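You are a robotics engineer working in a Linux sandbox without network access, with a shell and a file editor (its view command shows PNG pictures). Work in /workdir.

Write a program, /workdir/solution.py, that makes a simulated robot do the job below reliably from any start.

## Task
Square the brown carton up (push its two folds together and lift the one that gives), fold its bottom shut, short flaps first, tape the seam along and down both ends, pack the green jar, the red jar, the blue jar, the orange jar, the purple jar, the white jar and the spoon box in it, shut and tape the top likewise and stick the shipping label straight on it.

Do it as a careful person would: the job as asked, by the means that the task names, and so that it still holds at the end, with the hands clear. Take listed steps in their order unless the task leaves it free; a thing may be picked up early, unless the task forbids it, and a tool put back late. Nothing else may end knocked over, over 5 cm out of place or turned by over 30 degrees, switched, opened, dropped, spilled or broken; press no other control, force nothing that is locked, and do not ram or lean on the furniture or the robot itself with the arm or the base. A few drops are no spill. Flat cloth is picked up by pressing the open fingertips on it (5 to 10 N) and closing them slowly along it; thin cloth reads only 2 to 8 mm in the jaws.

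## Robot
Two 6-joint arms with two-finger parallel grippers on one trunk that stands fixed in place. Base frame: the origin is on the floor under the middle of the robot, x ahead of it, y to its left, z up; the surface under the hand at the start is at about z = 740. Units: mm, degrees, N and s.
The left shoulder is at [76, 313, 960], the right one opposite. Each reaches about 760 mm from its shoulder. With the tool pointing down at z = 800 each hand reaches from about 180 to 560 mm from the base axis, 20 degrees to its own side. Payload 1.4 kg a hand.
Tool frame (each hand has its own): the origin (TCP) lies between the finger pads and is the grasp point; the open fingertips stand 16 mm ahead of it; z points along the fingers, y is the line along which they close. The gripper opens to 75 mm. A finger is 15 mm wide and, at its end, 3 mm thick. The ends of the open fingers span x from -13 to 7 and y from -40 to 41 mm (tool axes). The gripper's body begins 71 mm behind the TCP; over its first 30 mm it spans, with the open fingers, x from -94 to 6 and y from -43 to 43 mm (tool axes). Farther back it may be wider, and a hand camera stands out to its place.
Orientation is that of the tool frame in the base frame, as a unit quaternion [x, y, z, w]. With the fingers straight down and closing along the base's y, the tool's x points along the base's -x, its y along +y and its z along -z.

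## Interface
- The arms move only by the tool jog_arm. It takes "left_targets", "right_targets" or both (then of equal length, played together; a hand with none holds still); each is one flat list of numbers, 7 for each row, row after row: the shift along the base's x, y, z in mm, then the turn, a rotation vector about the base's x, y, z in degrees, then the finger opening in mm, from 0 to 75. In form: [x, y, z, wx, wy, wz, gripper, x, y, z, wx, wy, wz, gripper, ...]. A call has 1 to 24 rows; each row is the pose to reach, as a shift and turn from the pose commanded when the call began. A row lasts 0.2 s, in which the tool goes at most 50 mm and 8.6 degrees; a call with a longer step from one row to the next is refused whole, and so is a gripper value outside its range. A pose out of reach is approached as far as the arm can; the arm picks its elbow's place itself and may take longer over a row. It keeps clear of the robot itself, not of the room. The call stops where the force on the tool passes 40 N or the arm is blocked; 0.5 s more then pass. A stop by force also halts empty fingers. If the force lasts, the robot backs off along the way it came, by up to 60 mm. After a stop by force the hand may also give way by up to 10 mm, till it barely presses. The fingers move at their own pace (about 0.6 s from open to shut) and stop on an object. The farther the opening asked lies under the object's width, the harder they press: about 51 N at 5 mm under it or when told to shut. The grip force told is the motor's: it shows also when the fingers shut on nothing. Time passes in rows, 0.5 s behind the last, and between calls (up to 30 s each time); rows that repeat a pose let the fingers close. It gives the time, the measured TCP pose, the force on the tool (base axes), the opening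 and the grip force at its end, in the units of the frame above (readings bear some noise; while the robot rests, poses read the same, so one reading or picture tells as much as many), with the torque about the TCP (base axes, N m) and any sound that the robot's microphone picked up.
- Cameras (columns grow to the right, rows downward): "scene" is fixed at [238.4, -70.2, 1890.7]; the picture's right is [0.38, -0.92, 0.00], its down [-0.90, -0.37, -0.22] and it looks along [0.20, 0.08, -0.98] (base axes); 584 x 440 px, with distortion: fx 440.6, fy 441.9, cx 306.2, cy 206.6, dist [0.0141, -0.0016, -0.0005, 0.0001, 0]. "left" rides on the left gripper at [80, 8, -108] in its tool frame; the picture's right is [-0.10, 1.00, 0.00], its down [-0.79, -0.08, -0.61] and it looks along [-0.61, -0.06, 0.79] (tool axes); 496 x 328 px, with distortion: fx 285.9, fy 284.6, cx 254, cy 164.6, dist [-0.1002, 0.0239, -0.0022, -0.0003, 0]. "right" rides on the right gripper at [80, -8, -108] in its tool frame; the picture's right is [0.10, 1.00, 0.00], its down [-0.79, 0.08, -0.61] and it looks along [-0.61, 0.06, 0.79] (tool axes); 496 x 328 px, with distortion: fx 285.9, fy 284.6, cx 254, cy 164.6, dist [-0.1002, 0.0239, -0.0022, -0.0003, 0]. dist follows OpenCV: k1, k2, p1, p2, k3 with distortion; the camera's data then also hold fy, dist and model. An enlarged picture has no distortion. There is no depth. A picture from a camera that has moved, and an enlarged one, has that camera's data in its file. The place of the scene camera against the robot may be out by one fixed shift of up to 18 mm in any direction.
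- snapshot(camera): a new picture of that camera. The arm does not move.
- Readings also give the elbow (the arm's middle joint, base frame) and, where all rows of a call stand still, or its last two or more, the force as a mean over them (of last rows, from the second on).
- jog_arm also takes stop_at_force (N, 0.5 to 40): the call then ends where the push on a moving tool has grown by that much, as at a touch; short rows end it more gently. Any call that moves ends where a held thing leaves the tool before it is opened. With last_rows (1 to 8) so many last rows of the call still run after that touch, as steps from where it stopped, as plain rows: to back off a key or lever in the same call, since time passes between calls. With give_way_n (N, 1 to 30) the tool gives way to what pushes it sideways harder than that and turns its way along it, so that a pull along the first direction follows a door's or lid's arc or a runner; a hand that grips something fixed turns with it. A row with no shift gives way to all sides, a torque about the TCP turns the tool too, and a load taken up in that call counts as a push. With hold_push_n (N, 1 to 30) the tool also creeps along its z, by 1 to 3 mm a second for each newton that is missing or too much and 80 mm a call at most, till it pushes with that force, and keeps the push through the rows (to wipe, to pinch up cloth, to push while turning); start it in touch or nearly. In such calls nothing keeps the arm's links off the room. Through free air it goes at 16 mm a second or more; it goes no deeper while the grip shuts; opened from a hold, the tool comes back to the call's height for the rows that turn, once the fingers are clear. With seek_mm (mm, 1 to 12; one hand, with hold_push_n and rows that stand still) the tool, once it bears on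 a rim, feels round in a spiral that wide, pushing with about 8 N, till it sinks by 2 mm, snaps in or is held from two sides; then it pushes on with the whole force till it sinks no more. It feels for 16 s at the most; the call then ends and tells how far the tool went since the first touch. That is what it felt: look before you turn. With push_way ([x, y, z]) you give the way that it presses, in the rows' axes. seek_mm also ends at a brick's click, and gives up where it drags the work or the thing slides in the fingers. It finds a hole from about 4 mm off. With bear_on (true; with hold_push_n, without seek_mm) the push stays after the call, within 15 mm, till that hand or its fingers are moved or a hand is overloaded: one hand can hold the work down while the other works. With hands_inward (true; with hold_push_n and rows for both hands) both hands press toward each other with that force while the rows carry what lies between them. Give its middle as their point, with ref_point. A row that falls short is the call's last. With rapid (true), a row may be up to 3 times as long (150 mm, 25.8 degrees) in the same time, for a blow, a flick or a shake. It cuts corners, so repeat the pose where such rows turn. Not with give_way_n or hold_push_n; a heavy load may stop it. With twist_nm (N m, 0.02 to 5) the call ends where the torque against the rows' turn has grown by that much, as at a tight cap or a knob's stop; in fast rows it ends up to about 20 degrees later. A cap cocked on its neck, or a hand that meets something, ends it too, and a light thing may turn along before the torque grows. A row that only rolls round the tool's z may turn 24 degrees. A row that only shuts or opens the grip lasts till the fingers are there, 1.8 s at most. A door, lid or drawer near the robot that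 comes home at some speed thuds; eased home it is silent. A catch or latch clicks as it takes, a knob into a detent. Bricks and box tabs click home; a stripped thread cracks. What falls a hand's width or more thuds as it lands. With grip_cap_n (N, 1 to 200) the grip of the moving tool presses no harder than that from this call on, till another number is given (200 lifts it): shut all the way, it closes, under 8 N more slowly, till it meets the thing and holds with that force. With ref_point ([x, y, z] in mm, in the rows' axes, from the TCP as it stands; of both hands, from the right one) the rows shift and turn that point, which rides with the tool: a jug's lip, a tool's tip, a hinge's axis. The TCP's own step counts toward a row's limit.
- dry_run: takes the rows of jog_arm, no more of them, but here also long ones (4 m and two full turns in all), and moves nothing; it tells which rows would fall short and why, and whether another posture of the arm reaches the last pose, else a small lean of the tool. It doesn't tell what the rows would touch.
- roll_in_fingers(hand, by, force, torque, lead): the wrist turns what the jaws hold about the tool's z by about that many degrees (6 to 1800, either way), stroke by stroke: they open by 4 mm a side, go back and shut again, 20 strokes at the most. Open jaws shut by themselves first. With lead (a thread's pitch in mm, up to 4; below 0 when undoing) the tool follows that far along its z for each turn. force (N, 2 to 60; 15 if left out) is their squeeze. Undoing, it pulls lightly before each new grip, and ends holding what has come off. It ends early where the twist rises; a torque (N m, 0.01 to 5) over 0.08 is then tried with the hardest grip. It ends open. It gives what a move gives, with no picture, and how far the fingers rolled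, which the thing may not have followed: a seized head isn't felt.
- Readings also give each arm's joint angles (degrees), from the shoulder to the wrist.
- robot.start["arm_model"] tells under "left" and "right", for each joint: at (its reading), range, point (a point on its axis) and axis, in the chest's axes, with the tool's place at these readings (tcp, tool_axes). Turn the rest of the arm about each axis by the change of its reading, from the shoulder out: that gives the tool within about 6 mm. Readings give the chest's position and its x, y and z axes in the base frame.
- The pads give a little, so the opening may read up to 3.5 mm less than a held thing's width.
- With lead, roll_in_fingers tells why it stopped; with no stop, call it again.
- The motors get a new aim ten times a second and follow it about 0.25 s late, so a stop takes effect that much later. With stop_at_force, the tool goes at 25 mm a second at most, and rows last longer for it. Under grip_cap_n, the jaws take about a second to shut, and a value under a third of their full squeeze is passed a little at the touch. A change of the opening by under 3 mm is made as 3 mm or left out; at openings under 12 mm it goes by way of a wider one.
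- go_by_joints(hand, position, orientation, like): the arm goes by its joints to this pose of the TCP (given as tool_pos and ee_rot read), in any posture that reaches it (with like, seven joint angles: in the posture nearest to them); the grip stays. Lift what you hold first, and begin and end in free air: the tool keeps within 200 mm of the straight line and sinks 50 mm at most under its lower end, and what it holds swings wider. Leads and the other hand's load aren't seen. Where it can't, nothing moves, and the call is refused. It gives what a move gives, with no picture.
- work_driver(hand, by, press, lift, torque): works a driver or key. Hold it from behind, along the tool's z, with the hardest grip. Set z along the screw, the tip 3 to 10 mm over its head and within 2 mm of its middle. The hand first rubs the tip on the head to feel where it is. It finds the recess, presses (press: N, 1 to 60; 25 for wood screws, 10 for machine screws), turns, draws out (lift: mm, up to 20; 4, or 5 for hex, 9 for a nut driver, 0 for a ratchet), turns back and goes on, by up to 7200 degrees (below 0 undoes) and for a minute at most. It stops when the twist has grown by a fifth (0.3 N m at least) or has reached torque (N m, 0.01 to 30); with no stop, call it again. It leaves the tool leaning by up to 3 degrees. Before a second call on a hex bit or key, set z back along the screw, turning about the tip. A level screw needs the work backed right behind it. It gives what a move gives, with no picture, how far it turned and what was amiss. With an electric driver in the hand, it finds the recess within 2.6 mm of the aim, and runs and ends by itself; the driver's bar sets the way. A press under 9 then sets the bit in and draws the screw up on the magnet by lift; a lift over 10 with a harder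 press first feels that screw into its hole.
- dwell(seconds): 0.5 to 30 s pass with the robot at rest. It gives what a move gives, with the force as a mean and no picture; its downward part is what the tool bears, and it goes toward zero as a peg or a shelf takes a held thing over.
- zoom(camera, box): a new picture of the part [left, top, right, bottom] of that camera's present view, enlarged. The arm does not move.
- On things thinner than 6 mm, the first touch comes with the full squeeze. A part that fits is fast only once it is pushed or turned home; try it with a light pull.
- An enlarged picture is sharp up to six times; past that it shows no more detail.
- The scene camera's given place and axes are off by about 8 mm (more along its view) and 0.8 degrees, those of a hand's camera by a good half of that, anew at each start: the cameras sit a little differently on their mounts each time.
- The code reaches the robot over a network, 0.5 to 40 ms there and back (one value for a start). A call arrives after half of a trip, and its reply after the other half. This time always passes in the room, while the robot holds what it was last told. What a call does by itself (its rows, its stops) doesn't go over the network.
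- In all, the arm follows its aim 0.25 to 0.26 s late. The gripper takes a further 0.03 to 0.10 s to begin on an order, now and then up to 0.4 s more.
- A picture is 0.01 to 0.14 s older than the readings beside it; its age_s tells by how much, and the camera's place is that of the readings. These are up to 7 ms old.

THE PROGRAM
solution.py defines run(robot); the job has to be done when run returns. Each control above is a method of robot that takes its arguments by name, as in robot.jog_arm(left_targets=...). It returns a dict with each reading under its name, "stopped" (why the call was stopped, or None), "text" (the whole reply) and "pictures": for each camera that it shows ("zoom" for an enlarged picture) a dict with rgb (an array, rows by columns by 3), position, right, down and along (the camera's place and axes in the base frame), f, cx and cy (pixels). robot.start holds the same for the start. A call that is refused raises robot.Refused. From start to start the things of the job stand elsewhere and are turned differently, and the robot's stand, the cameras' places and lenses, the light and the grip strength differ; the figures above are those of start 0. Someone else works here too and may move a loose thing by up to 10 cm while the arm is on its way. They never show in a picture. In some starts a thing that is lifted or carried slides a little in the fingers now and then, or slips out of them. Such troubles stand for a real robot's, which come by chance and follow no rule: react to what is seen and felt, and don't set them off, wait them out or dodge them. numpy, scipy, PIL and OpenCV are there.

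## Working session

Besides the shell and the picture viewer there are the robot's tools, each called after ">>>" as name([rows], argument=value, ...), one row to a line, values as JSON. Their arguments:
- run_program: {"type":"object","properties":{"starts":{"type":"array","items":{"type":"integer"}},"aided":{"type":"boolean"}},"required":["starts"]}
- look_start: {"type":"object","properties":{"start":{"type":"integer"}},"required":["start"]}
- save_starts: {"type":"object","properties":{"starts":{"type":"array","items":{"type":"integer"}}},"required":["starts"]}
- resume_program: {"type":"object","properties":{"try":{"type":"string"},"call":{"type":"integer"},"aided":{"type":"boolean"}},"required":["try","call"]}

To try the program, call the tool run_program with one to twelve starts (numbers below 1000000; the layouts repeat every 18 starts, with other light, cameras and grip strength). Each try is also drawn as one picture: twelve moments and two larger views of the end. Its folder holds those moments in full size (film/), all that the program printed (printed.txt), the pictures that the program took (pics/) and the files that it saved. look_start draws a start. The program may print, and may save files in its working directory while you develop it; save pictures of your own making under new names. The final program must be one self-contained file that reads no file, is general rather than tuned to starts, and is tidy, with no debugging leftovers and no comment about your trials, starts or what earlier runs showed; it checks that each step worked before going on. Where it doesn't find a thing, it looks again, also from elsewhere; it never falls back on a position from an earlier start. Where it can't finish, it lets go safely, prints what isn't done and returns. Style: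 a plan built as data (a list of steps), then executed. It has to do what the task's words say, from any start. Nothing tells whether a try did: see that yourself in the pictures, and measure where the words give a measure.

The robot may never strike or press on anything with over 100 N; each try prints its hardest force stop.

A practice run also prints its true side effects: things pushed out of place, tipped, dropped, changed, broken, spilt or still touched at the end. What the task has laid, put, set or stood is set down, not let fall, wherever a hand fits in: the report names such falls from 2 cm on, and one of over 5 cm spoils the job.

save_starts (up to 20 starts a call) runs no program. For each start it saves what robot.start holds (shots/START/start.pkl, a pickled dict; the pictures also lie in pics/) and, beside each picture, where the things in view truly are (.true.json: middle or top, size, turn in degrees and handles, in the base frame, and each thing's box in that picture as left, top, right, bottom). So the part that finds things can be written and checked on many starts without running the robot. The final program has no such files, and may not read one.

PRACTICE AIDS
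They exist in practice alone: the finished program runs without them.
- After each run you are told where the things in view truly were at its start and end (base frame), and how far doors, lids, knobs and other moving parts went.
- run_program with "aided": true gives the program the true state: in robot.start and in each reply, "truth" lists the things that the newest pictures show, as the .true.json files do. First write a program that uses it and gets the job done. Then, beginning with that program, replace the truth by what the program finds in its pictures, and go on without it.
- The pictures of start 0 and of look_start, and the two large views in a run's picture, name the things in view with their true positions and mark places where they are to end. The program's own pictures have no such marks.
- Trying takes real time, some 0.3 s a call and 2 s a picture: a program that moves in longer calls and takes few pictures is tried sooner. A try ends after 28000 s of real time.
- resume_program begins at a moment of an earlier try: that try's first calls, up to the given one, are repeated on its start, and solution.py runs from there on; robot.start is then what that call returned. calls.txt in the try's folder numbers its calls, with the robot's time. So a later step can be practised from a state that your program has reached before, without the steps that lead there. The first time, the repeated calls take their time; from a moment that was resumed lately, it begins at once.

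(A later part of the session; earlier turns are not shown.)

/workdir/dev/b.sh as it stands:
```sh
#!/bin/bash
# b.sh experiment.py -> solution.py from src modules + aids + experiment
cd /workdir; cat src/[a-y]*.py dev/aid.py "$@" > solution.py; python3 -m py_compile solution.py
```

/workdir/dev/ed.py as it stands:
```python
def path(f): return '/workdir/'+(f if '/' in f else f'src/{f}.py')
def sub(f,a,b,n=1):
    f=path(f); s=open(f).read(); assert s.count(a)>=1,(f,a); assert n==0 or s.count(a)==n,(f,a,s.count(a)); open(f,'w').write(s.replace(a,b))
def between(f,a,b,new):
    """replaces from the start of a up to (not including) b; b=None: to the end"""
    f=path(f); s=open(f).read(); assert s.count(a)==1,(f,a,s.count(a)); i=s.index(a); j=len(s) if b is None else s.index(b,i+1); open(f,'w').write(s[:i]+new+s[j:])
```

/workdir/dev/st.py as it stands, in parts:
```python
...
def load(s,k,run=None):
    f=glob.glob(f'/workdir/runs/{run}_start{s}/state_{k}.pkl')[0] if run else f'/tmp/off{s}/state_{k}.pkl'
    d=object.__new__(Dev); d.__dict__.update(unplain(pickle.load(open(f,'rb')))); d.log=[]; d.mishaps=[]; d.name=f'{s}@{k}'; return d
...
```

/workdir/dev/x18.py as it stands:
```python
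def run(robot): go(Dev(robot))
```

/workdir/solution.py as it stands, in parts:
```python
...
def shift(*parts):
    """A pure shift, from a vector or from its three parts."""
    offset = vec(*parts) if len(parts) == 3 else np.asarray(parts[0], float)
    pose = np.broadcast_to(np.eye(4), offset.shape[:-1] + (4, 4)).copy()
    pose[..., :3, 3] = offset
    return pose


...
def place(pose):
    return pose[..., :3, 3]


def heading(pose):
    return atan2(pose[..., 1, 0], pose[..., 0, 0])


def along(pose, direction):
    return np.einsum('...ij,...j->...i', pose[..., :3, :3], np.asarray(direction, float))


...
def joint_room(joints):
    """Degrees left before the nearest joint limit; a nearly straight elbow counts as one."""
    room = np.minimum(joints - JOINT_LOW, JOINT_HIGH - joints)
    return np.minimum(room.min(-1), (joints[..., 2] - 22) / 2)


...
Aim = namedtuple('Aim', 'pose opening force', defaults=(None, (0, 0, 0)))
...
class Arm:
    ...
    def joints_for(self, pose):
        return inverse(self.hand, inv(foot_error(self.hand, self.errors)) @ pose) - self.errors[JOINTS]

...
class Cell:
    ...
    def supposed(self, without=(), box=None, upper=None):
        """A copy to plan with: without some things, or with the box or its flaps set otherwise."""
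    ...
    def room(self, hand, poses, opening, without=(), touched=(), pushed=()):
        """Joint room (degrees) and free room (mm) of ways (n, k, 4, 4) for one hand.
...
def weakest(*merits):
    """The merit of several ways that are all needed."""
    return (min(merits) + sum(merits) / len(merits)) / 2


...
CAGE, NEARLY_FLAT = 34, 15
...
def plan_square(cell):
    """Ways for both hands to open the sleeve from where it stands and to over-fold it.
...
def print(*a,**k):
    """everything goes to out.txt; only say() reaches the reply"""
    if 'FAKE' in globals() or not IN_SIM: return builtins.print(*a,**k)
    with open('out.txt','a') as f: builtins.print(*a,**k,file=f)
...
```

```bash
cd /workdir; sed -n 1,150p src/m_fold.py
```

```text
# ---------------------------------------------------------------------------------------------
# Squaring, turning and folding the carton
# ---------------------------------------------------------------------------------------------

# Stages of squaring: opening angle, squeezing force, slide to the right, lift of the left fold.
SQUEEZE = ((2, 0, 0, 0), (2, 19, 0, 0), (8, 19, 0, 0), (16, 19, 0, 0), (30, 19, 0, 0), (30, 13, 0, 0), (40, 9, 0, 4),
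           (50, 7, 0, 14), (60, 5.5, 0, 26), (70, 4.5, 60, 28), (80, 4, 130, 28), (92, 3.5, 130, 12),
           (104, 3, 130, 0))
# Stages of drawing the flat sleeve forward: room from the folds, height, share of the way, squeezing force.
DRAWING = ((6, 0, 0, 0), (-1.5, 0, 0, 0), (0, 0, 0, 11), (0, 6, 0, 11), (0, 6, 1, 11), (0, 0, 1, 11), (0, 0, 1, 0),
           (8, 0, 1, 0), (8, 70, 1, 0))
TOO_LOW, TOO_HIGH = 1, -1
CAGE, NEARLY_FLAT = 34, 15
PRESS_SPOTS = (-100, -85, -70, -57, -33, -17, 0, 17, 33, 57, 70, 85, 100)


def inset(x):
    """How far the edge of the flat sleeve stands back at this place: the flaps are narrower."""
    return CARD * (np.abs(x) > LONG_WALL / 2)


def cage_point(angle, lean):
    """Where the lower fingertip goes: on the fold at first, later with the corner between the jaws."""
    share = np.clip((angle - 30) / 40, 0, 1)
    rise = 0.7 + share * (CARD - CAGE * sin(lean) - 0.7)
    steep = np.maximum(angle, 70)
    return right_fold(angle) + vec(0, -share * (CARD + rise * cos(steep)) / sin(steep), rise)


Squaring = namedtuple('Squaring', 'pull left left_contact right over rest')
CAGE_CONTACT = vec(-3, -CAGE / 2, TIP)


def way_out(cell):
    """The shift that a flat sleeve needs so as not to open under the robot's trunk, and the cost of what is in its way."""
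    under = TRUNK_FRONT - cell.points('carton')[:, 0].min()
    if under < 0 or cell.opened > NEARLY_FLAT:
        return 0 * X, 0
    pull = (under + 14) * X
    rim = vec(HALF_FLAT, np.linspace(-LONG / 2 - SHORT, LONG / 2, 25), FLAT_HEIGHT, 0)
    room = gap(carried(shift(np.linspace(0 * X, pull, 4)) @ cell.sleeve, rim), cell.solids('table', 'carton')).min()
    return pull, max(0, 12 - room) / 5


def plan_square(cell):
    """Ways for both hands to open the sleeve from where it stands and to over-fold it.

    They press in line and near the middle, since a finger can catch in the slots between the flaps.
    """
    (angle, _, slide, lift), (pull, crowding) = np.array([SQUEEZE[0], *SQUEEZE], float).T, way_out(cell)
    base, angle = shift(pull) @ cell.sleeve, np.maximum(angle, cell.opened)
    slide = slide * np.clip(at(inv(cell.flat), place(base))[1] / slide[-1] + 1, 0, 1)
    bases = base @ shift(0, -slide - LONG / 2, 0) @ rot(X, atan2(lift, LONG)) @ shift(0, LONG / 2, 0)
    bases[0], rest, early = cell.sleeve, base @ shift(0, -slide[-1], 0), np.clip((60 - angle) / 30, 0, 1)

    c = choices(x=PRESS_SPOTS, lean=(24, 30), late=(36, 48), out=(0, 14), spin=(0, 25, 50))
    lean = c.lean + (c.late - c.lean) * np.clip((angle - 55) / 35, 0, 1)
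    attitude = rot(X, -lean) @ rot(Y, -c.out) @ rot(Z, c.spin) @ DOWN
    tip_corners = vec(np.array([-5, -5, 6, 6]), np.array([-3, 3, -3, 3]), TIP)
    tips = along(attitude[:, :1], tip_corners)
    lead = np.exp(-tips[..., 1:2]) / np.exp(-tips[..., 1:2]).sum(1, keepdims=True)
    contact = (lead * tip_corners).sum(1, keepdims=True)
    height = np.maximum(2.8, 0.7 + along(attitude[:, :1], contact)[..., 2] - tips[..., 2].min(1, keepdims=True))
    lefts = shift(at(bases, vec(c.x, LONG / 2 - inset(c.x) * early, height)) - place(base)) @ base
    cost = np.interp(np.abs(c.x), (0, 33, 57, 100), (0, 0.25, 1, 1.5)) + (height - 2.8) / 3
    lefts = cell.options('left', lefts @ attitude @ shift(-contact), 0, cost,
                         without=['carton'], touched=sleeve_solids(bases, angle))
    if not lefts:
        return -np.inf, None
    left, left_x = lefts[0], c.x[lefts[0].number, 0]

    c = choices(x=PRESS_SPOTS, lean=(16, 22), out=(0, 8, 16))
    attitude = rot(X, c.lean) @ rot(Y, -c.out) @ DOWN @ shift(-CAGE_CONTACT)
    rights = bases @ shift(cage_point(angle, c.lean) + vec(c.x, inset(c.x) * early, 0)) @ attitude
    overs = rest @ shift(cage_point(vec(100, 112, 120, 128, OVERFOLD), c.lean) + vec(c.x, 0, 0)) @ attitude
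    joint, free = cell.room('right', rights, CAGE, without=['carton'])
    joint = np.minimum(joint, joint_room(cell.arms['right'].joints_for(overs)).min(-1))
    cost = np.interp(np.abs(c.x), (0, 17, 33, 100), (0, 0.15, 1.3, 2)) + np.abs(c.x - left_x) / 100 + c.out / 100
    score, n = top(zip(merit(joint, free) - cost.ravel(), itertools.count()))
    return (weakest(left.merit, score) - crowding,
            Squaring(pull, left.way[1:], contact[left.number, 0], rights[n, 1:], overs[n], rest))


def tip_heights(squeezes):
    """How far to raise the two fingertips after these failed squeezes: too high slips, too low tilts the sleeve."""
    steps = np.where(np.diff(squeezes, prepend=squeezes[:1]), 0.7, 1.4)
    return (0, -0.5, 0, 1.5)[len(squeezes) % 4], np.clip(steps @ squeezes, -4, 4)


def square_up(cell):
    """Opens the flat sleeve, carries it clear of the goods and over-folds it so that it stays square.

    A sleeve that lies too near the robot is only drawn forward.
    """
    left, right, ways = cell.arms['left'], cell.arms['right'], best(plan_square(cell))
    left.contact, right.contact = ways.left_contact, CAGE_CONTACT
    print('spots', *(I(at(inv(shift(ways.pull) @ cell.sleeve) @ w[0], a.contact)[0]) for w, a in ((ways.left, left), (ways.right, right))), round(plan_square(cell)[0], 2))  #dbg
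    across = unit(at(ways.left, left.contact) - at(ways.right, right.contact))
    base, line, flat = shift(ways.pull) @ cell.sleeve, across * np.array(SQUEEZE)[:, 1:2], cell.opened < NEARLY_FLAT

    def stand(away, up=(0, 0), drawn=1, force=0):
        back, out = (drawn - 1) * ways.pull, along(base, away * Y)
        return {'left': Aim(shift(back + out + up[0] * Z) @ ways.left[0], 0, -force * across[0]),
                'right': Aim(shift(back - out + up[1] * Z) @ ways.right[0], CAGE, force * across[0])}

    def squeeze(*stages, up=(0, 0)):
        cell.move(speed=14, hold=1,
                  left=[Aim(shift(up[0] * Z) @ ways.left[k], 0, -line[k]) for k in stages],
                  right=[Aim(shift(up[1] * Z) @ ways.right[k], CAGE, line[k]) for k in stages])
        cell.st(f'squeezed{stages}'); cell.ang()  #dbg
        return norm(at(left.pose, left.contact) - at(right.pose, right.contact))

    for hand, aim in stand(6 if flat else 20, (70, 70), drawn=0).items():
        cell.travel(hand, aim.pose, aim.opening)
    expect_unmoved(cell)
    if ways.pull.any():
        for away, up, drawn, force in DRAWING:
            cell.move(speed=14, hold=1, **stand(away, (up, up), drawn, force))
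            cell.st('drawn'); cell.snap('scene'); cell.ang()  #dbg
        cell.set_sleeve(base, cell.opened)
        cell.go_home(*HANDS)
        return
    for _ in range(4):
        up = tip_heights(cell.squeezes)
        print('tips', up)  #dbg
        cell.move(speed=18, hold=1, **stand(6 if flat else 20, up))
        cell.move(hold=1, **stand(-1.5, up))
        if not flat:
            break
        if 'FAKE' in globals(): break  #dbg
        length = squeeze(1, up=up)
        shrunk = length - squeeze(2, 3, 4, 5, up=up) if norm(right.push()) > 5 else 0
        slipped = norm(right.push()) <= 5
        print('shrunk', round(shrunk, 1))  #dbg
        if shrunk > 3 and not slipped:
            break
        cell.squeezes.append(TOO_HIGH if slipped else TOO_LOW)
        expect(not slipped, 'a fingertip slipped over the fold')
        squeeze(3, 2, 1, 0, up=up)
    else:
        raise Trouble('the sleeve did not open')
    cell.set_sleeve(base, 30)
    squeeze(6, 7, 8)
    expect(norm(right.push()) > 2.3, 'the sleeve fell shut again')
    squeeze(9, 10)
    squeeze(11, 12)
    cell.set_sleeve(ways.rest, 90)
    cell.move(hold=1, right=Aim(None, CAGE, line[-1] - 5 * Z))
    cell.press('right', -Z, 7, most=5)
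    cell.st('held'); cell.ang()  #dbg
```

```bash
cd /workdir; cat src/c_motion.py
```

```text
# ---------------------------------------------------------------------------------------------
# Moving the arms. Aims are true poses; the errors of the readings and the give of the soft
# joints under a load or a wanted push are made up for in the commands.
# ---------------------------------------------------------------------------------------------

Aim = namedtuple('Aim', 'pose opening force', defaults=(None, (0, 0, 0)))
Option = namedtuple('Option', 'merit number way opening')
FULL_GRIP = 200
Load = namedtuple('Load', 'name way opening grasp width weight middle balls grip', defaults=(FULL_GRIP,))
NO_LOAD = Load(None, None, 0, np.eye(4), 0, 0, 0 * Z, np.zeros((0, 4)))
GUN, FEEDER, LABEL = 'tape gun', 'label feeder', 'label'
ROWS_PER_CALL, ROW_SHIFT, ROW_TURN = 24, 48, 8.3
GOOD, FAIR = 1.6, 1.0
HOME = vec(-10, -5, 95, 70, 90, 0)
TRUNK_FRONT = 156
TRUNK = [block(np.eye(4), (-200, -490, 780), (TRUNK_FRONT, 490, 856)), drum(shift(-80, 0, 850), 68, 1000)]
MOUNTS = [drum(shift(base - 110 * Z), 56, 162) for base in BASE.values()]


JOINTS, CAMERA, FOOT = slice(0, 6), slice(6, 12), slice(12, 18)
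USUAL_ERRORS = np.r_[np.zeros(16), -0.7, 0]


def foot_error(hand, errors):
    return shift(BASE[hand]) @ twist(errors[..., FOOT]) @ shift(-BASE[hand])


def true_pose(hand, joints, errors):
    """Where the tool is at these readings, given the errors of the joints, the camera and the arm's foot."""
    return foot_error(hand, errors) @ forward(hand, joints + errors[..., JOINTS] + flex(hand, joints))


class Arm:
    """One arm: what it reads, what it was told, and how its readings err."""

    def __init__(self, hand, reply):
        self.hand, self.errors, self.load, self.contact = hand, USUAL_ERRORS, NO_LOAD, TIP * Z
        self.read(reply)
        self.opening, self.mount = 75, inv(self.reading) @ camera_pose(reply['pictures'][hand])
        self.sight = HandView(self, reply['pictures'][hand])
        self.accept()
        self.stopped = False

    def read(self, reply):
        self.joints = np.delete(np.array(reply[self.hand + '_joint angles'], float), 2)
        self.reading = shift(reply[self.hand + '_tool_pos'])
        self.reading[:3, :3] = Rotation.from_quat(reply[self.hand + '_ee_rot']).as_matrix()
        self.width = reply[self.hand + '_width']

    def accept(self):
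        """After a stop of either arm the robot takes the measured pose as the commanded one."""
        self.command, self.aim, self.force, self.stopped = self.reading, self.pose, np.zeros(3), True

    @property
    def pose(self):
        rounding = place(self.reading) - place(forward(self.hand, self.joints))
        return shift(rounding) @ true_pose(self.hand, self.joints, self.errors)

    def joints_for(self, pose):
        return inverse(self.hand, inv(foot_error(self.hand, self.errors)) @ pose) - self.errors[JOINTS]

    def pose_for(self, joints):
        return foot_error(self.hand, self.errors) @ forward(self.hand, joints + self.errors[JOINTS])

    def lead(self, joints, force):
        """How far the command must lead the joints to bear the load and push with this force."""
        frames = link_frames(self.hand, joints)
        tool = frames[5] @ shift(WRIST_TO_TCP)
        torque = (joint_torques(self.hand, frames, at(tool, self.contact), force)
                  + joint_torques(self.hand, frames, at(tool @ inv(self.load.grasp), self.load.middle), self.load.weight * Z))
        return np.degrees(torque / STIFFNESS)

    def command_for(self, pose, force):
        joints = self.joints_for(pose)
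        joints = joints - flex(self.hand, joints)
        expect((joints > JOINT_LOW - 2).all() and (joints < JOINT_HIGH + 2).all(), f'the {self.hand} arm cannot reach')
        return forward(self.hand, np.clip(joints + self.lead(joints, force), JOINT_LOW + 0.3, JOINT_HIGH - 0.3))

    def push(self):
        """The force that the contact point exerts, from how far the joints trail the command."""
        idle = self.lead(self.joints, np.zeros(3))
        trail = inverse(self.hand, self.command) - self.joints - idle
        return np.linalg.lstsq((self.lead(self.joints, np.eye(3)) - idle).T, trail, rcond=None)[0]

    def trunk_room(self, joints):
        """The room from the trunk as the robot itself reckons it, by its readings."""
        return gap(arm_balls(self.hand, forward(self.hand, joints), 75)[..., 3:, :], TRUNK + MOUNTS) - 14

    def balls(self, pose=None, opening=None):
        pose = self.aim if pose is None else pose
        own = arm_balls(self.hand, pose, self.opening if opening is None else opening)
        return np.concatenate([own, carried(pose @ inv(self.load.grasp), self.load.balls)], -2)


class Cell:
    """The robot in its room."""

    def __init__(self, robot):
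        self.robot = robot
        self.arms = {hand: Arm(hand, robot.start) for hand in HANDS}
        self.things = {'table': [block(np.eye(4), (-300, -1500, 600), (1500, 1500, TABLE))], 'robot': TRUNK}
        self.flat, self.sleeve, self.opened, self.squeezes = None, None, FLAT_ANGLE, []
        self.box, self.or_else, self.upper, self.lower, self.bottom_up = None, [], UPRIGHT, UPRIGHT, False
        self.poses, self.packed, self.handled, self.lost, self.taped, self.sounds = {}, {}, set(), set(), set(), ''
        self.gun_home = self.board = self.table = self.scene = self.survey = None
        self.scene_error, self.views, self.doubted, self.mishaps = np.eye(4), [], {}, []

    def call(self, control, **arguments):
        reply = getattr(self.robot, control)(**arguments)
        self.sounds += ' '.join(re.findall('heard.*', reply['text']))
        if 'left_joint angles' in reply:
            for arm in self.arms.values():
                arm.read(reply)
        return reply

    def set_box(self, pose=None, upper=None):
        """Notes where the box is and how its flaps stand; a box that is turned over swaps its two ends."""
        self.box = self.box if pose is None else pose
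        self.upper = self.upper if upper is None else tuple(upper)
        if self.box[2, 2] < -0.5:
            self.box, self.upper, self.lower = self.box @ rot(X, 180), self.lower, self.upper
            self.bottom_up = not self.bottom_up
        self.things['carton'] = box_solids(self.box, self.upper, self.lower)

    def set_sleeve(self, base, angle):
        self.sleeve, self.opened, self.things['carton'] = base, angle, sleeve_solids(base, angle)

    def set_thing(self, name, pose):
        solids = gun_solids(pose) if name == GUN else feeder_solids(pose) if name == FEEDER else item_solids(name, pose)
        self.poses[name], self.things[name] = pose, solids

    def points(self, name):
        return np.vstack([corners(solid) for solid in self.things[name]])

    def inside_table(self, points):
        """How far points lie inside the part of the table that is known: from its edge to the farthest things."""
        return np.minimum(points[..., :2] - self.table[0], self.table[1] - points[..., :2]).min(-1)

    def supposed(self, without=(), box=None, upper=None):
        """A copy to plan with: without some things, or with the box or its flaps set otherwise."""
        cell = copy.copy(self)
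        cell.things = {name: solids for name, solids in self.things.items() if name not in without}
        cell.poses, cell.or_else = dict(self.poses), []
        if box is not None or upper is not None:
            cell.set_box(box, upper)
        return cell

    def solids(self, *without):
        return [solid for name, parts in self.things.items() if name not in without for solid in parts]

    def move(self, speed=30, hold=0, stop_at_force=None, grip_cap_n=None, **ways):
        """Takes each named hand through its aims, in step with the other, at `speed` mm a row.

        Tells whether a touch ended the move; any other stop is trouble.
        """
        ways = {hand: [way] if isinstance(way, Aim) else list(way) for hand, way in ways.items()}
        now = {hand: Aim(self.arms[hand].aim, self.arms[hand].opening, self.arms[hand].force)
               for hand in ways}
        rows = []
        for aims in zip(*ways.values()):
            goal = {hand: Aim(now[hand].pose if aim.pose is None else aim.pose,
                              now[hand].opening if aim.opening is None else aim.opening,
                              np.asarray(aim.force, float)) for hand, aim in zip(ways, aims)}
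            count = max(max(norm(place(goal[hand].pose) - place(now[hand].pose)) / speed,
                            norm(turn_between(now[hand].pose, goal[hand].pose)) / min(7.5, speed / 3),
                            norm(goal[hand].force - now[hand].force) / 4, 1) for hand in ways)
            for share in np.linspace(0, 1, int(count + 0.99) + 1)[1:]:
                rows.append({hand: Aim(blend(now[hand].pose, goal[hand].pose, share), goal[hand].opening,
                                       now[hand].force + share * (goal[hand].force - now[hand].force))
                             for hand in ways})
            now = goal
        return self.play(rows + rows[-1:] * hold, stop_at_force=stop_at_force, grip_cap_n=grip_cap_n)

    def play(self, rows, **options):
        """Sends rows of aims to the robot, adding rows wherever a step would be too long."""
        hands = list(rows[0])
        commands, last = [], {hand: self.arms[hand].command for hand in hands}
        for row in rows:
            goal = {hand: self.arms[hand].command_for(aim.pose, aim.force) for hand, aim in row.items()}
            count = max(max(norm(place(goal[hand]) - place(last[hand])) / ROW_SHIFT,
                            norm(turn_between(last[hand], goal[hand])) / ROW_TURN) for hand in hands)
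            commands += [(row, {hand: blend(last[hand], goal[hand], share) for hand in hands})
                         for share in np.linspace(0, 1, int(count) + 2)[1:]]
            last = goal
        options = {name: value for name, value in options.items() if value}
        for first in range(0, len(commands), ROWS_PER_CALL):
            part = commands[first:first + ROWS_PER_CALL]
            for hand in hands:
                start = self.arms[hand].command
                options[hand + '_targets'] = [
                    float(number) for row, poses in part for number in
                    (*place(poses[hand] - start), *turn_between(start, poses[hand]), row[hand].opening)]
            reply = self.call('jog_arm', **options)
            row, poses = part[-1]
            for hand in hands:
                arm = self.arms[hand]
                (arm.aim, arm.opening, arm.force), arm.command = row[hand], poses[hand]
            if reply['stopped'] or re.search('commanded pose is now|out of reach', reply['text']):
                for arm in self.arms.values():
                    arm.accept()
                if 'stop_at_force' in options and not re.search('limit|left the tool', str(reply['stopped'])):
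                    return True
                raise Trouble(reply['stopped'] or 'an arm fell short of its aim')
        return False

    def felt(self, hand):
        """The mean force that a resting hand exerts on its surroundings, less what it carries."""
        reply = self.call('dwell', seconds=0.6)
        return -np.array(reply[hand + '_mean force']) - self.arms[hand].load.weight * Z

    def press(self, hand, direction, force, most=20):
        """Creeps on in this direction until the hand presses with the force; tells how far it went."""
        arm, gone = self.arms[hand], 0
        while gone < most and (missing := force - self.felt(hand) @ direction) > 0:
            step = np.clip(missing / 3, 0.7, 2)
            gone += step
            self.move(**{hand: Aim(shift(step * direction) @ arm.aim, None, arm.force)})
        return gone

    def catch_up(self, hand, direction):
        """Where the contact point has been held back from its aim, goes on in this direction till it is there."""
        arm = self.arms[hand]
        goal = at(arm.aim, arm.contact)
        for _ in range(3):
            behind = (goal - at(arm.pose, arm.contact)) @ direction
            print('behind', round(behind, 1), end=' ')  #dbg
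            if behind < 6:
                break
            self.move(speed=8, hold=1, **{hand: Aim(shift(min(behind, 10) * direction) @ arm.aim, None, arm.force)})

    def grip(self, hand, opening, force=None):
        arm = self.arms[hand]
        self.move(hold=3, grip_cap_n=force, **{hand: Aim(None, opening, arm.force)})
        return arm.width

    def room(self, hand, poses, opening, without=(), touched=(), pushed=()):
        """Joint room (degrees) and free room (mm) of ways (n, k, 4, 4) for one hand.

        Things named in `without` are left out. The fingertips may reach the solids in `touched`,
        the whole fingers those in `pushed`.
        """
        arm = self.arms[hand]
        joints = arm.joints_for(poses)
        joint = joint_room(joints).min(-1)
        free, opening = np.full(len(poses), -99.0), np.broadcast_to(opening, poses.shape[:2])
        solids, near = self.solids('table', *without), [*touched, *self.things['table']]
        for part in portions(np.flatnonzero(joint > 3), 400 // poses.shape[1]):
            tools = poses[part]
            body = body_balls(hand, inverse(hand, tools))
            free[part] = np.min([gap(body, [*solids, *near, *pushed]), arm.trunk_room(joints[part]),
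                                 gap(carried(tools, finger_balls(opening[part])), solids),
                                 3 * gap(carried(tools, finger_balls(opening[part], 6)), near)], 0).min(-1)
        return joint, free

    def options(self, hand, poses, opening, cost=0, **scene):
        """The feasible ones of several ways (n, k, 4, 4) for one hand, the best first."""
        merits = merit(*self.room(hand, poses, opening, **scene)) - np.ravel(cost)
        opening = np.broadcast_to(opening, poses.shape[:2])
        return [Option(merits[n], n, poses[n], opening[n]) for n in np.argsort(-merits) if np.isfinite(merits[n])]

    def pair(self, left=None, right=None):
        """The best options for two hands that keep apart, and their merit; a hand with none stands still."""
        options = {hand: given[:40] if given is not None else
                   [Option(2.3, 0, self.arms[hand].aim[None], self.arms[hand].opening)]
                   for hand, given in zip(HANDS, (left, right))}
        balls = {hand: [arm_balls(hand, option.way, option.opening) for option in options[hand]] for hand in HANDS}
        sums = sorted(((weakest(a.merit, b.merit), i, j) for i, a in enumerate(options['left'])
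                       for j, b in enumerate(options['right'])), reverse=True)
        record, picks = -np.inf, None
        for total, i, j in sums[:600]:
            if total <= record:
                break
            apart = arms_apart(balls['left'][i], balls['right'][j]).min()
            if apart > 6 and (score := total - max(0, 0.7 - apart / 35)) > record:
                record, picks = score, {'left': options['left'][i], 'right': options['right'][j]}
        return record, picks

    def choose(self, hand, poses, opening, cost=0, **scene):
        """The best of several ways for one hand, with the other standing still."""
        return best(self.pair(**{hand: self.options(hand, poses, opening, cost, **scene)}))[hand]

    def travel(self, hand, pose, opening=None, without=()):
        """Takes a hand to a pose by a way that keeps clear of everything known, slowly where that is near."""
        arm = self.arms[hand]
        opening = arm.opening if opening is None else opening
        solids, other = self.solids(*without), self.arms[OTHER[hand]].balls()

        def clearance(joints):
            balls = arm.balls(arm.pose_for(joints), max(opening, arm.opening))
            return np.min([gap(balls, solids), arms_apart(balls, other) - 5, arm.trunk_room(joints)], 0)

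        ends = np.array([arm.aim, pose])
        raised = shift(0, 0, vec(0, 50, 110, 190))[:, None] @ ends
        backed = ends @ shift(0, 0, vec(-40, -100))[:, None]
        plain = np.vstack([arm.joints_for(np.concatenate([raised, backed]).reshape(-1, 4, 4)), HOME])
        for wanted, count in ((30, 25), (15, 25), (5, 25), (5, 150)):
            corners = find_way(scatter(plain, count), clearance, wanted)
            if corners is not None:
                break
        expect(corners is not None, f'no free way for the {hand} arm')
        rows = []
        for a, b in zip(corners, corners[1:]):
            joints = np.linspace(a, b, 30)
            poses, pace = arm.pose_for(joints), np.clip(0.8 * clearance(joints), 9, 25 if arm.load.weight else 40)
            spans = np.maximum(norm(np.diff(place(poses), axis=0)) / pace[1:],
                               norm(turn_between(poses[:-1], poses[1:])) / np.minimum(pace[1:] / 3, 7.5))
            times = np.r_[0, np.cumsum(spans + 1e-6)]
            shares = np.interp(np.linspace(0, times[-1], int(times[-1]) + 2)[1:], times, np.linspace(0, 1, 30))
            poses = arm.pose_for(a + (b - a) * np.r_[shares, 1][:, None])
            rows += [{hand: Aim(step, opening, np.zeros(3))} for step in poses]
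        self.play(rows)

    def go_home(self, *hands):
        for hand in hands:
            self.arms[hand].contact = TIP * Z
            self.travel(hand, self.arms[hand].pose_for(HOME))
            if self.arms[hand].stopped:
                self.renew_command(hand)

    def renew_command(self, hand):
        """Gives the command as a whole pose: rows only tell changes, and a stop leaves it in doubt."""
        arm = self.arms[hand]
        before = place(arm.reading - arm.command), turn_between(arm.command, arm.reading)  #dbg
        self.call('go_by_joints', hand=hand, position=place(arm.command).tolist(),
                  orientation=Rotation.from_matrix(arm.command[:3, :3]).as_quat().tolist(),
                  like=np.insert(arm.joints, 2, 0).tolist())
        print('renewed', hand, *before, place(arm.reading - arm.command), turn_between(arm.command, arm.reading))  #dbg
        arm.stopped = False


def scatter(nodes, count):
    """These joint-space nodes, with more of them round the first two and between those and the home posture."""
    middles = np.array([nodes[0], nodes[1], *[(nodes[0] + nodes[1] + HOME) / 3] * 3, (nodes[0] + nodes[1]) / 2])
    spread = np.random.default_rng(0).normal(0, vec(10, 10, 25, 25, 25, 15)[:, None], (count, 6, 6))
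    return np.vstack([nodes, *(middles + spread)])


def find_way(nodes, clearance, wanted):
    """The shortest chain of joint-space nodes from node 0 to node 1 that has enough room.

    Near the two ends, which may lie close to things, the room only has to grow steadily.
    """
    weights, ends = vec(1, 1, 1, 0.5, 0.5, 0.3), nodes[:2]
    at_ends, checked = clearance(ends) - 3, set()

    def roomy(joints):
        from_ends = norm((joints[:, None] - ends) * weights)
        return clearance(joints) >= np.minimum(wanted, (at_ends + from_ends * wanted / 12).min(-1))

    nodes = np.vstack([ends, nodes[2:][(joint_room(nodes[2:]) > 4) & roomy(nodes[2:])]])
    lengths = norm((nodes[:, None] - nodes) * weights)
    costs = 10 + lengths + lengths ** 2 * len(nodes) / 50000
    for _ in range(100 + len(nodes)):
        total, before = sparse.csgraph.dijkstra(costs, indices=1, return_predecessors=True)
        if not np.isfinite(total[0]):
            return None
        chain = [0]
        while chain[-1] != 1:
            chain.append(before[chain[-1]])
        edges = set(zip(chain, chain[1:])) - checked
        blocked = [(a, b) for a, b in edges if not roomy(np.linspace(nodes[a], nodes[b], 5 + int(lengths[a, b] / 1.5))).all()]
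        if not blocked:
            return nodes[chain]
        checked |= edges
        for a, b in blocked:
            costs[a, b] = costs[b, a] = np.inf
    return None


def merit(joint, free):
    """How good a way with this joint room and free room is; about 2 where both are ample."""
    score = np.interp(joint, (3, 6, 12), (-0.5, 0.5, 1)) + np.minimum(free / 15, 1)
    score = score + (np.minimum(joint, 30) + np.minimum(free, 40)) / 300
    return np.where((joint > 3) & (free > 0), score, -np.inf)


def varied(spots, costs):
    """Gives poses with their costs, the cheapest first, but turning away from those already given."""
    order = costs.copy()
    for _ in spots:
        number = np.argmin(order)
        yield spots[number], costs[number]
        apart = norm(place(spots - spots[number])) + 3 * norm(turn_between(spots, spots[number]))
        order += np.where(apart < 1, np.inf, 0.4 * np.exp(-(apart / 45) ** 2))


def weakest(*merits):
    """The merit of several ways that are all needed."""
    return (min(merits) + sum(merits) / len(merits)) / 2


def top(scored):
    """The (merit, plan) pair with the highest merit."""
    return max(scored, key=lambda entry: entry[0], default=(-np.inf, None))


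def best(*scored):
    score, plan = top(scored)
    expect(np.isfinite(score), 'there is no room for the hands', NoRoom)
    return plan
```

```bash
cd /workdir; sed -n 150,175p src/m_fold.py; cat dev/off.py | head -120; grep -n "" solution.py | sed -n 1915,1921p
```

```text
    cell.st('held'); cell.ang()  #dbg
    cell.move(left=[Aim(shift(along(base, step)) @ ways.left[-1]) for step in ((0, 25, 30), (0, 100, 130))])
    cell.move(speed=14, right=[Aim(pose, CAGE, -4 * Z) for pose in ways.over[1:]])
    cell.press('right', -Z, 7)
    cell.call('dwell', seconds=4)
    cell.st('over'); cell.ang()  #dbg
    cell.move(speed=14, right=[Aim(shift(0, 0, 3) @ pose) for pose in (*ways.over[-2::-1], ways.right[-2])]
              + [Aim(shift(along(base, (0, -25, 45))) @ ways.right[-2])])
    cell.st('released'); cell.zoom_at(place(ways.rest), 400); cell.ang()  #dbg
    cell.go_home(*HANDS)
    cell.snap('scene'); cell.ang()  #dbg


def tipping_angle(start, goal):
    return wrap(atan2(*goal[2, 1:3]) - atan2(*start[2, 1:3]))


def turning_angle(start, goal):
    return wrap(heading(goal) - heading(start))


def hug_force(cell):
    return 12 if cell.packed else 11


def sinking(cell, boxes):
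"""plans the whole job offline from a recorded 'seen' state: no physics, perception assumed right.  off.py START [first [last]]"""
import sys,glob,pickle,os,time,numpy as np
sys.path.insert(0,'/workdir'); import solution as S
start=sys.argv[1]; first=int(sys.argv[2]) if len(sys.argv)>2 else 3; last=int(sys.argv[3]) if len(sys.argv)>3 else 99
os.makedirs(f'/tmp/off{start}',exist_ok=True); os.chdir(f'/tmp/off{start}')
f=f'state_{first}.pkl' if first>3 else (sorted(glob.glob(f'/workdir/runs/*_start{start}/state_3.pkl')) or glob.glob(f'/workdir/runs/058_start{start}/state_seen.pkl'))[-1]
if len(sys.argv)>4: f=glob.glob(f'/workdir/runs/{sys.argv[4]}_start{start}/state_{first}.pkl')[0]
d=object.__new__(S.Dev); d.__dict__.update(S.unplain(pickle.load(open(f,'rb')))); d.log=[]; d.or_else=[]
for a in d.arms.values(): a.stopped=False
if 'items' in d.__dict__:
    d.poses=dict(d.items); d.handled=set(); d.sounds=''; d.poses[S.GUN]=d.gun; d.poses[S.FEEDER]=d.label; d.things[S.GUN]=d.things.pop('gun'); d.things[S.FEEDER]=d.things.pop('feeder'); del d.items
if 'seen' in f: d.flat=d.sleeve; d.bottom_up=False
if not hasattr(d,'taped'):
    d.taped=set(); pts=np.vstack([d.points(n) for n in (S.FEEDER,*S.ITEMS) if n in d.things])[:,:2]
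    d.table=np.array([(pickle.load(open('/workdir/dev/edges.pkl','rb'))[int(start)%18],pts[:,1].min()),pts.max(0)+25]) if first==3 else np.array([(pickle.load(open('/workdir/dev/edges.pkl','rb'))[int(start)%18],d.table[0,1]),d.table[1]+25])
if first==3 and int(start)<18 and not os.path.basename(os.path.dirname(f))>'063':
    grid,m,_=S.unplain(pickle.load(open('/tmp/clut.pkl','rb')))[int(start)]; pa,n=S.ndimage.label(m)
    d.things['clutter']=[S.block(np.eye(4),(*p.min(0)[:2]-5,740),(*p.max(0)[:2]+5,812)) for k in range(n) if len(p:=grid[pa==k+1])>120]
    if start=='11': d.set_thing('red jar',S.on_table(*d.truth['red jar']['centre'][:2]))
d.mishaps=[]; d.squeezes=[]; d.lost=set(); d.doubted={}; d.packed=d.packed or {}; S.Arm.push=lambda a:9*S.Y; S.follow_packed=lambda c:None; d.upper=tuple(d.upper); d.lower=tuple(d.lower)
class Fake:
    class Refused(Exception): pass
    def __init__(s): s.T={h:a.command for h,a in d.arms.items()}; s.r={'t':d.t}; s.jog_arm(**{h+'_targets':[0]*6+[a.opening] for h,a in d.arms.items()})
    def jog_arm(s,**kw):
        for h in S.HANDS:
            if h+'_targets' in kw:
                rows=np.reshape(kw[h+'_targets'],(-1,7)); n=len(rows); r=rows[-1]; T=S.twist([0,0,0,*r[3:6]])@s.T[h]; T[:3,3]=s.T[h][:3,3]+r[:3]; s.T[h]=T; q=S.inverse(h,T)
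                s.r.update({h+'_tool_pos':list(T[:3,3]),h+'_ee_rot':list(S.Rotation.from_matrix(T[:3,:3]).as_quat()),h+'_width':r[6],h+'_joint angles':[*q[:2],0,*q[2:]]})
        s.r.update(t=s.r['t']+.5+.2*n,stopped=None,text='',pictures={}); return dict(s.r)
    def dwell(s,seconds): return dict(s.r,**{h+'_mean force':[0,0,0] for h in S.HANDS})
d.robot=Fake(); S.FAKE=True; S.TRIES=1
def expect(ok,msg,kind=S.Trouble):
    if not ok and ('room' in msg or 'free way' in msg or 'reach' in msg): raise kind(msg)
S.expect=expect; nop=lambda *a,**k:None
S.find_box=lambda c:setattr(c,'or_else',[]); S.expect_unmoved=S.held_rep=S.pack_rep=S.take_view=S.tape_rep=S.label_rep=nop
S.find_sleeve=S.find_item=S.find_label=lambda c,*a:c.go_home(*S.HANDS); S.find_gun=lambda c:c.go_home('right')
S.item_search=S.gun_search=lambda *a:(lambda v,near,r=0:S.Found(near,True)); S.Dev.zoom_at=S.Dev.st=S.Dev.ang=S.Dev.snap=nop; S.Dev.grip=lambda c,h,o,f=None:(S.Cell.grip(c,h,o),np.nan)[1]; S.holds_on=S.tape_shows=S.shows_packed=lambda *a:True; S.label_shows=nop; S.overview=nop; S.Dev.sounds=property(lambda s:'rip snap',nop); S.Dev.catch_up=S.Dev.press=lambda *a,**k:0
S.go(d,first,last)
1915:    cell.move(speed=14, right=[Aim(pose, CAGE, -4 * Z) for pose in ways.over[1:]])
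1916:    cell.press('right', -Z, 7)
1917:    cell.call('dwell', seconds=4)
1918:    cell.st('over'); cell.ang()  #dbg
1919:    cell.move(speed=14, right=[Aim(shift(0, 0, 3) @ pose) for pose in (*ways.over[-2::-1], ways.right[-2])]
1920:              + [Aim(shift(along(base, (0, -25, 45))) @ ways.right[-2])])
1921:    cell.st('released'); cell.zoom_at(place(ways.rest), 400); cell.ang()  #dbg
```

```bash
cd /workdir; cat dev/st.py | head -60; cat > /tmp/t1.py <<'E'
import sys; sys.path.insert(0,'/workdir/dev'); sys.path.insert(0,'/workdir')
from st import *
import solution as S, numpy as np
np.set_printoptions(precision=1,suppress=True,linewidth=200)
d=load(101,3,'070'); d.mishaps=[]
print(S.place(d.sleeve),S.heading(d.sleeve))
c=d.supposed([S.GUN,*S.ITEMS]); m,w=S.plan_square(c); print(m)
a=d.arms['right']
print(a.joints_for(w.right)); print(a.joints_for(w.over)); print(a.joints_for(S.shift(S.along(d.sleeve,(0,-25,45)))@w.right[-2])); print(S.JOINT_LOW,S.JOINT_HIGH)
print(S.place(w.right))
E
python3 /tmp/t1.py
```

```text
"""load(start,step) -> offline cell; draw(cells) -> pics/m.png"""
import sys,glob,pickle,time; sys.path.insert(0,'/workdir')
from solution import *
import solution as S
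def load(s,k,run=None):
    f=glob.glob(f'/workdir/runs/{run}_start{s}/state_{k}.pkl')[0] if run else f'/tmp/off{s}/state_{k}.pkl'
    d=object.__new__(Dev); d.__dict__.update(unplain(pickle.load(open(f,'rb')))); d.log=[]; d.mishaps=[]; d.name=f'{s}@{k}'; return d
def px(p): return np.int32(np.stack([(620-p[...,1])/2.6,(900-p[...,0])/2.6],-1))
def plot(d,marks=(),boxes=()):
    im=np.full((320,470,3),255,'uint8'); cv2.rectangle(im,tuple(px(d.table[0]).tolist()),tuple(px(d.table[1]).tolist()),(225,225,225),-1)
    col={'carton':(60,120,170),GUN:(0,0,220),FEEDER:(90,70,60),'board':(200,200,160),'clutter':(220,170,120),'robot':(120,120,120),'green jar':(0,160,0),'red jar':(0,0,200),'blue jar':(220,80,0),'orange jar':(0,140,255),'purple jar':(160,0,130),'white jar':(170,170,170),SPOON_BOX:(0,210,230)}
    for n,ss in d.things.items():
        for s in ss:
            if n in col:
                c=corners(s); c=c[c[:,2]>700] if n=='board' else c
                cv2.polylines(im,[cv2.convexHull(px(c))],True,col[n],1+(n in ITEMS))
    for b in BASE.values(): cv2.circle(im,tuple(px(b).tolist()),4,(0,0,0),-1)
    for B in boxes: cv2.polylines(im,[cv2.convexHull(px(carried(B,box_outline(45,45))))],True,(0,160,0),1)
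    for p,yaw,c in marks:
        a=px(np.asarray(p,float)); b=px(np.asarray(p,float)[:2]+12*vec(cos(yaw),sin(yaw))); cv2.line(im,tuple(a.tolist()),tuple(b.tolist()),c,1)
    cv2.putText(im,d.name,(5,20),0,0.6,(0,0,0),2); return im
def draw(ims,cols=3):
    ims=list(ims)+[np.full_like(ims[0],255)]*(-len(ims)%cols)
    cv2.imwrite('/workdir/pics/m.png',np.vstack([np.hstack(ims[i:i+cols]) for i in range(0,len(ims),cols)]))
def survey_of(s):
    st,O=pickle.load(open(f'/tmp/sv/{s}.pkl','rb')); d=object.__new__(Dev); d.__dict__.update(unplain(st)); V=[]
    for o in O:
        v=object.__new__(HandView if 'hand' in o else View); v.__dict__.update(unplain(o)); v.clear=np.float32(v.clear); V.append(v)
    return d,V
def surveyed(): return sorted((int(f.split('/')[-1][:-4]) for f in glob.glob('/tmp/sv/*.pkl')),key=lambda s:s%18)
[447.7 141.  740. ] 22.78125
0.850970285367538
[[18.3 62.8 59.8 43.1 72.5 -1.6]
 [18.3 62.8 59.8 43.1 72.5 -1.6]
 [18.5 61.4 58.9 45.4 72.6 -1.5]
 [18.9 59.7 57.4 48.5 72.7 -1. ]
 [20.5 57.4 54.1 53.7 73.1  0.6]
 [20.5 57.4 54.1 53.7 73.1  0.6]
 [21.6 56.6 51.7 56.5 72.4  1.9]
 [22.  56.2 50.  58.2 70.   3.2]
 [22.5 55.9 49.  59.1 67.2  4.6]
 [18.  57.7 43.1 65.  65.5  0.1]
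 [12.8 63.2 30.1 74.7 64.3 -5.4]
 [18.7 58.4 37.1 70.1 69.6 -0.4]
 [24.  56.7 40.8 66.7 74.1  4.1]]
[[22.9 57.  39.8 67.7 73.8  3. ]
 [26.1 56.4 42.8 64.4 74.7  6.2]
 [28.1 56.5 44.9 61.8 75.2  8.1]
 [29.8 56.8 46.9 59.  75.8  9.8]
 [31.  57.3 48.4 56.8 76.1 10.9]]
[  15.9   65.5 -108.3  209.4   68.9   -3.2]
[-148.  -88.    2.  -88.    2. -118.] [173. 118. 175.  88. 178. 118.]
[[ 521.2  -96.7  768.1]
 [ 521.2  -96.7  768.1]
 [ 520.6  -95.4  783.8]
 [ 518.9  -91.4  804.2]
 [ 513.4  -78.2  837.9]
 [ 513.4  -78.2  837.9]
 [ 508.8  -67.1  855.8]
 [ 504.2  -56.4  868.8]
 [ 499.3  -44.7  879.3]
 [ 514.4  -80.5  890.9]
 [ 532.5 -123.6  900.7]
 [ 516.4  -85.3  906.7]
 [ 501.4  -49.5  901.8]]
```

```bash
cd /workdir; cat > /tmp/e.py <<'E'
import sys; sys.path.insert(0,'/workdir/dev')
from ed import *
sub('m_fold',"""    joint, free = cell.room('right', rights, CAGE, without=['carton'])
    joint = np.minimum(joint, joint_room(cell.arms['right'].joints_for(overs)).min(-1))
""","""    overs = np.concatenate([overs, shift(along(base, (-25, -25, 45))) @ rights[:, -2:-1]], 1)
    joint, free = cell.room('right', rights, CAGE, without=['carton'])
    joint = np.minimum(joint, joint_room(cell.arms['right'].joints_for(overs)).min(-1))
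""")
sub('m_fold',"Squaring = namedtuple('Squaring', 'pull left left_contact right over rest')","Squaring = namedtuple('Squaring', 'pull left left_contact right over away rest')")
sub('m_fold',"contact[left.number, 0], rights[n, 1:], overs[n], rest))","contact[left.number, 0], rights[n, 1:], overs[n, :-1], overs[n, -1], rest))")
sub('m_fold',"""for pose in (*ways.over[-2::-1], ways.right[-2])]
              + [Aim(shift(along(base, (0, -25, 45))) @ ways.right[-2])])""","""for pose in (*ways.over[-2::-1], ways.right[-2], ways.away)])""")
sub('m_fold',"""    return (weakest(left.merit, score) - crowding,""","""    if 'VERB' in globals(): print('L', left.merit, left_x, cell.room('left', left.way[None], 0, without=['carton']), 'R', score, c.x[n], c.out[n], joint[n], free[n])  #dbg
    return (weakest(left.merit, score) - crowding,""")
E
python3 /tmp/e.py; dev/b.sh dev/x18.py; cat > /tmp/t1.py <<'E'
import sys; sys.path.insert(0,'/workdir/dev'); sys.path.insert(0,'/workdir')
from st import *
import solution as S, numpy as np, glob
np.set_printoptions(precision=1,suppress=True,linewidth=200)
S.VERB=1
seen=set()
for f in sorted(glob.glob('/workdir/runs/0[67]*_start*/state_3.pkl'))[::-1]:
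    run,s=f.split('/')[-2].split('_start'); s=int(s)
    if s%18 in seen: continue
    seen.add(s%18)
    try:
        d=load(s,3,run); d.mishaps=[]
        print('---',s%18,s,S.place(d.sleeve),round(S.heading(d.sleeve)))
        print(round(S.plan_square(d.supposed([S.GUN,*S.ITEMS]))[0],2)); print(round(S.plan_square(d.supposed(S.ITEMS))[0],2))
    except Exception as e: print(e)
E
python3 /tmp/t1.py
```

```text
--- 9 99 [425.6 158.6 740. ] 14
L 1.8491047037260095 0.0 (array([41.5]), array([27.3])) R 2.1083964493214595 [0.] [8.] 16.51893479643782 77.48529052734375
1.91
L 1.8491047037260095 0.0 (array([41.5]), array([27.3])) R 0.6008925089340494 [17.] [8.] 10.843812136811806 0.8727922439575195
0.91
--- 3 93 [276.4 220.9 740. ] -7
L 1.849103101553158 0.0 (array([38.5]), array([13.8])) R -0.004599609937739224 [57.] [0.] 23.932902950165804 14.805290222167969
0.46
L 1.849103101553158 0.0 (array([38.5]), array([13.8])) R -0.004599609937739224 [57.] [0.] 23.932902950165804 14.805290222167969
0.46
--- 1 91 [450.1  63.8 740. ] 8
L 1.849103635610775 0.0 (array([35.8]), array([27.3])) R 2.111704892716073 [0.] [8.] 17.511467814822012 77.48529052734375
1.91
L 1.849103635610775 0.0 (array([35.8]), array([27.3])) R -0.6526441867315949 [-70.] [16.] 34.67624825979561 11.341756820678711
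-0.03
--- 0 90 [471.8 -48.5 740. ] -1
L 1.8160802610802538 0.0 (array([20.1]), array([27.3])) R 2.1127756349248945 [0.] [8.] 17.832690477468404 81.0867919921875
1.89
L 1.8160802610802538 0.0 (array([20.1]), array([27.3])) R 1.1312751197814943 [-17.] [16.] 31.208170057872145 7.303930282592773
1.3
--- 6 78 [367.4   4.9 740. ] 0
L 1.8491047037260095 0.0 (array([42.6]), array([27.3])) R 2.1997581638060155 [0.] [0.] 19.927449141804672 75.78515625
1.94
L 1.8491047037260095 0.0 (array([42.6]), array([27.3])) R 1.0972434997558593 [-17.] [16.] 36.86940732604998 6.8177642822265625
1.29
--- 16 106 [502.2  14.9 740. ] -3
L 1.8070429312294396 0.0 (array([17.4]), array([27.3])) R 2.123094352373134 [0.] [8.] 20.928305711940126 77.48529052734375
1.89
L 1.8070429312294396 0.0 (array([17.4]), array([27.3])) R 1.9976850573221843 [0.] [16.] 30.243840981885036 17.305517196655273
1.85
--- 15 105 [431.  -53.1 740. ] 19
L 1.8491047037260095 0.0 (array([36.9]), array([27.3])) R 1.8957018787603312 [0.] [16.] 10.642713985696133 79.74908447265625
1.86
L 1.8491047037260095 0.0 (array([36.9]), array([27.3])) R -0.8500480187790647 [-85.] [16.] 17.345339021832856 13.50596809387207
-0.18
--- 14 104 [519.9  52.6 740. ] 0
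L 1.8092864168416698 0.0 (array([18.1]), array([27.3])) R 2.1032020750489817 [0.] [8.] 14.960622514694535 77.48529052734375
1.88
L 1.8092864168416698 0.0 (array([18.1]), array([27.3])) R 1.0248975151816657 [-17.] [16.] 25.646134437312185 5.9915771484375
1.22
--- 11 101 [447.7 141.  740. ] 23
L 1.8491057718412438 0.0 (array([45.2]), array([27.3])) R 0.5182584565429694 [-17.] [16.] 4.054233039236543 79.74908447265625
0.85
L 1.8491057718412438 0.0 (array([45.2]), array([27.3])) R -inf [-100.] [0.] -1.5765288021562611 -99.0
-inf
--- 10 82 [307.4 126.4 740. ] -5
L 1.849104436697201 0.0 (array([39.3]), array([27.3])) R 1.9904040908813476 [0.] [0.] 31.632696194790512 12.72005844116211
1.88
L 1.849104436697201 0.0 (array([39.3]), array([27.3])) R 1.7496889686584474 [0.] [0.] 31.632696194790512 9.281270980834961
1.77
--- 4 76 [411.4  55.7 740. ] 12
L 1.8491047037260095 0.0 (array([43.6]), array([27.3])) R 2.115671931403975 [0.] [8.] 18.701579421192605 81.0867919921875
1.92
L 1.8491047037260095 0.0 (array([43.6]), array([27.3])) R 1.1756674098968507 [0.] [16.] 31.368151518516 3.3666772842407227
1.34
--- 17 71 [315.1  78.6 740. ] -3
L 1.8491047037260095 0.0 (array([44.9]), array([27.3])) R 2.169831832863363 [0.] [0.] 27.1301452569581 23.81940460205078
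1.93
L 1.8491047037260095 0.0 (array([44.9]), array([27.3])) R 2.164843170421306 [0.] [0.] 24.8018433383058 24.651107788085938
1.93
--- 12 66 [388.1  53.6 740. ] -2
L 1.8491041696683923 0.0 (array([40.9]), array([27.3])) R 2.2154569707471934 [0.] [0.] 24.637091224158006 75.78515625
1.94
L 1.8491041696683923 0.0 (array([40.9]), array([27.3])) R 1.1124558639526367 [-17.] [16.] 40.79002454161363 7.035083770751953
1.3
--- 8 62 [360.3  61.3 740. ] -2
L 1.8491047037260095 0.0 (array([40.7]), array([27.3])) R 2.215436014709616 [0.] [0.] 24.630804412884792 62.92401885986328
1.94
L 1.8491047037260095 0.0 (array([40.7]), array([27.3])) R 1.4219610977172854 [0.] [16.] 37.68941969849337 6.885158538818359
1.53
--- 7 61 [306.3   7.5 740. ] 0
L 1.8491047037260095 0.0 (array([45.]), array([21.4])) R 2.176758820405649 [0.] [0.] 19.993748721792443 33.033897399902344
1.93
L 1.8491047037260095 0.0 (array([45.]), array([21.4])) R 1.0224369357307026 [0.] [8.] 26.97815103171078 0.1787109375
1.23
--- 5 59 [478.8 -40.4 740. ] 0
L 1.8178492617770587 0.0 (array([20.6]), array([27.3])) R 2.097446642368414 [0.] [8.] 13.23399271052432 81.0867919921875
1.89
L 1.8178492617770587 0.0 (array([20.6]), array([27.3])) R 1.1076560482624875 [-17.] [16.] 27.58449224363882 7.081539154052734
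1.29
--- 2 56 [401.6 133.5 740. ] 2
L 1.8491047037260095 0.0 (array([39.4]), array([27.3])) R 2.2114675112036024 [0.] [0.] 23.440253361080764 75.78515625
1.94
L 1.8491047037260095 0.0 (array([39.4]), array([27.3])) R 1.296131582260132 [0.] [16.] 35.556176208294836 5.087594032287598
1.43
--- 13 31 [344.5 174.3 740. ] 2
L 1.8491045702116053 0.0 (array([38.3]), array([27.3])) R 2.2333333333333334 [0.] [0.] 32.75647904851672 75.26078796386719
1.95
L 1.8491045702116053 0.0 (array([38.3]), array([27.3])) R 1.0494800567626954 [-17.] [16.] 40.02058234602468 6.135429382324219
1.25
```

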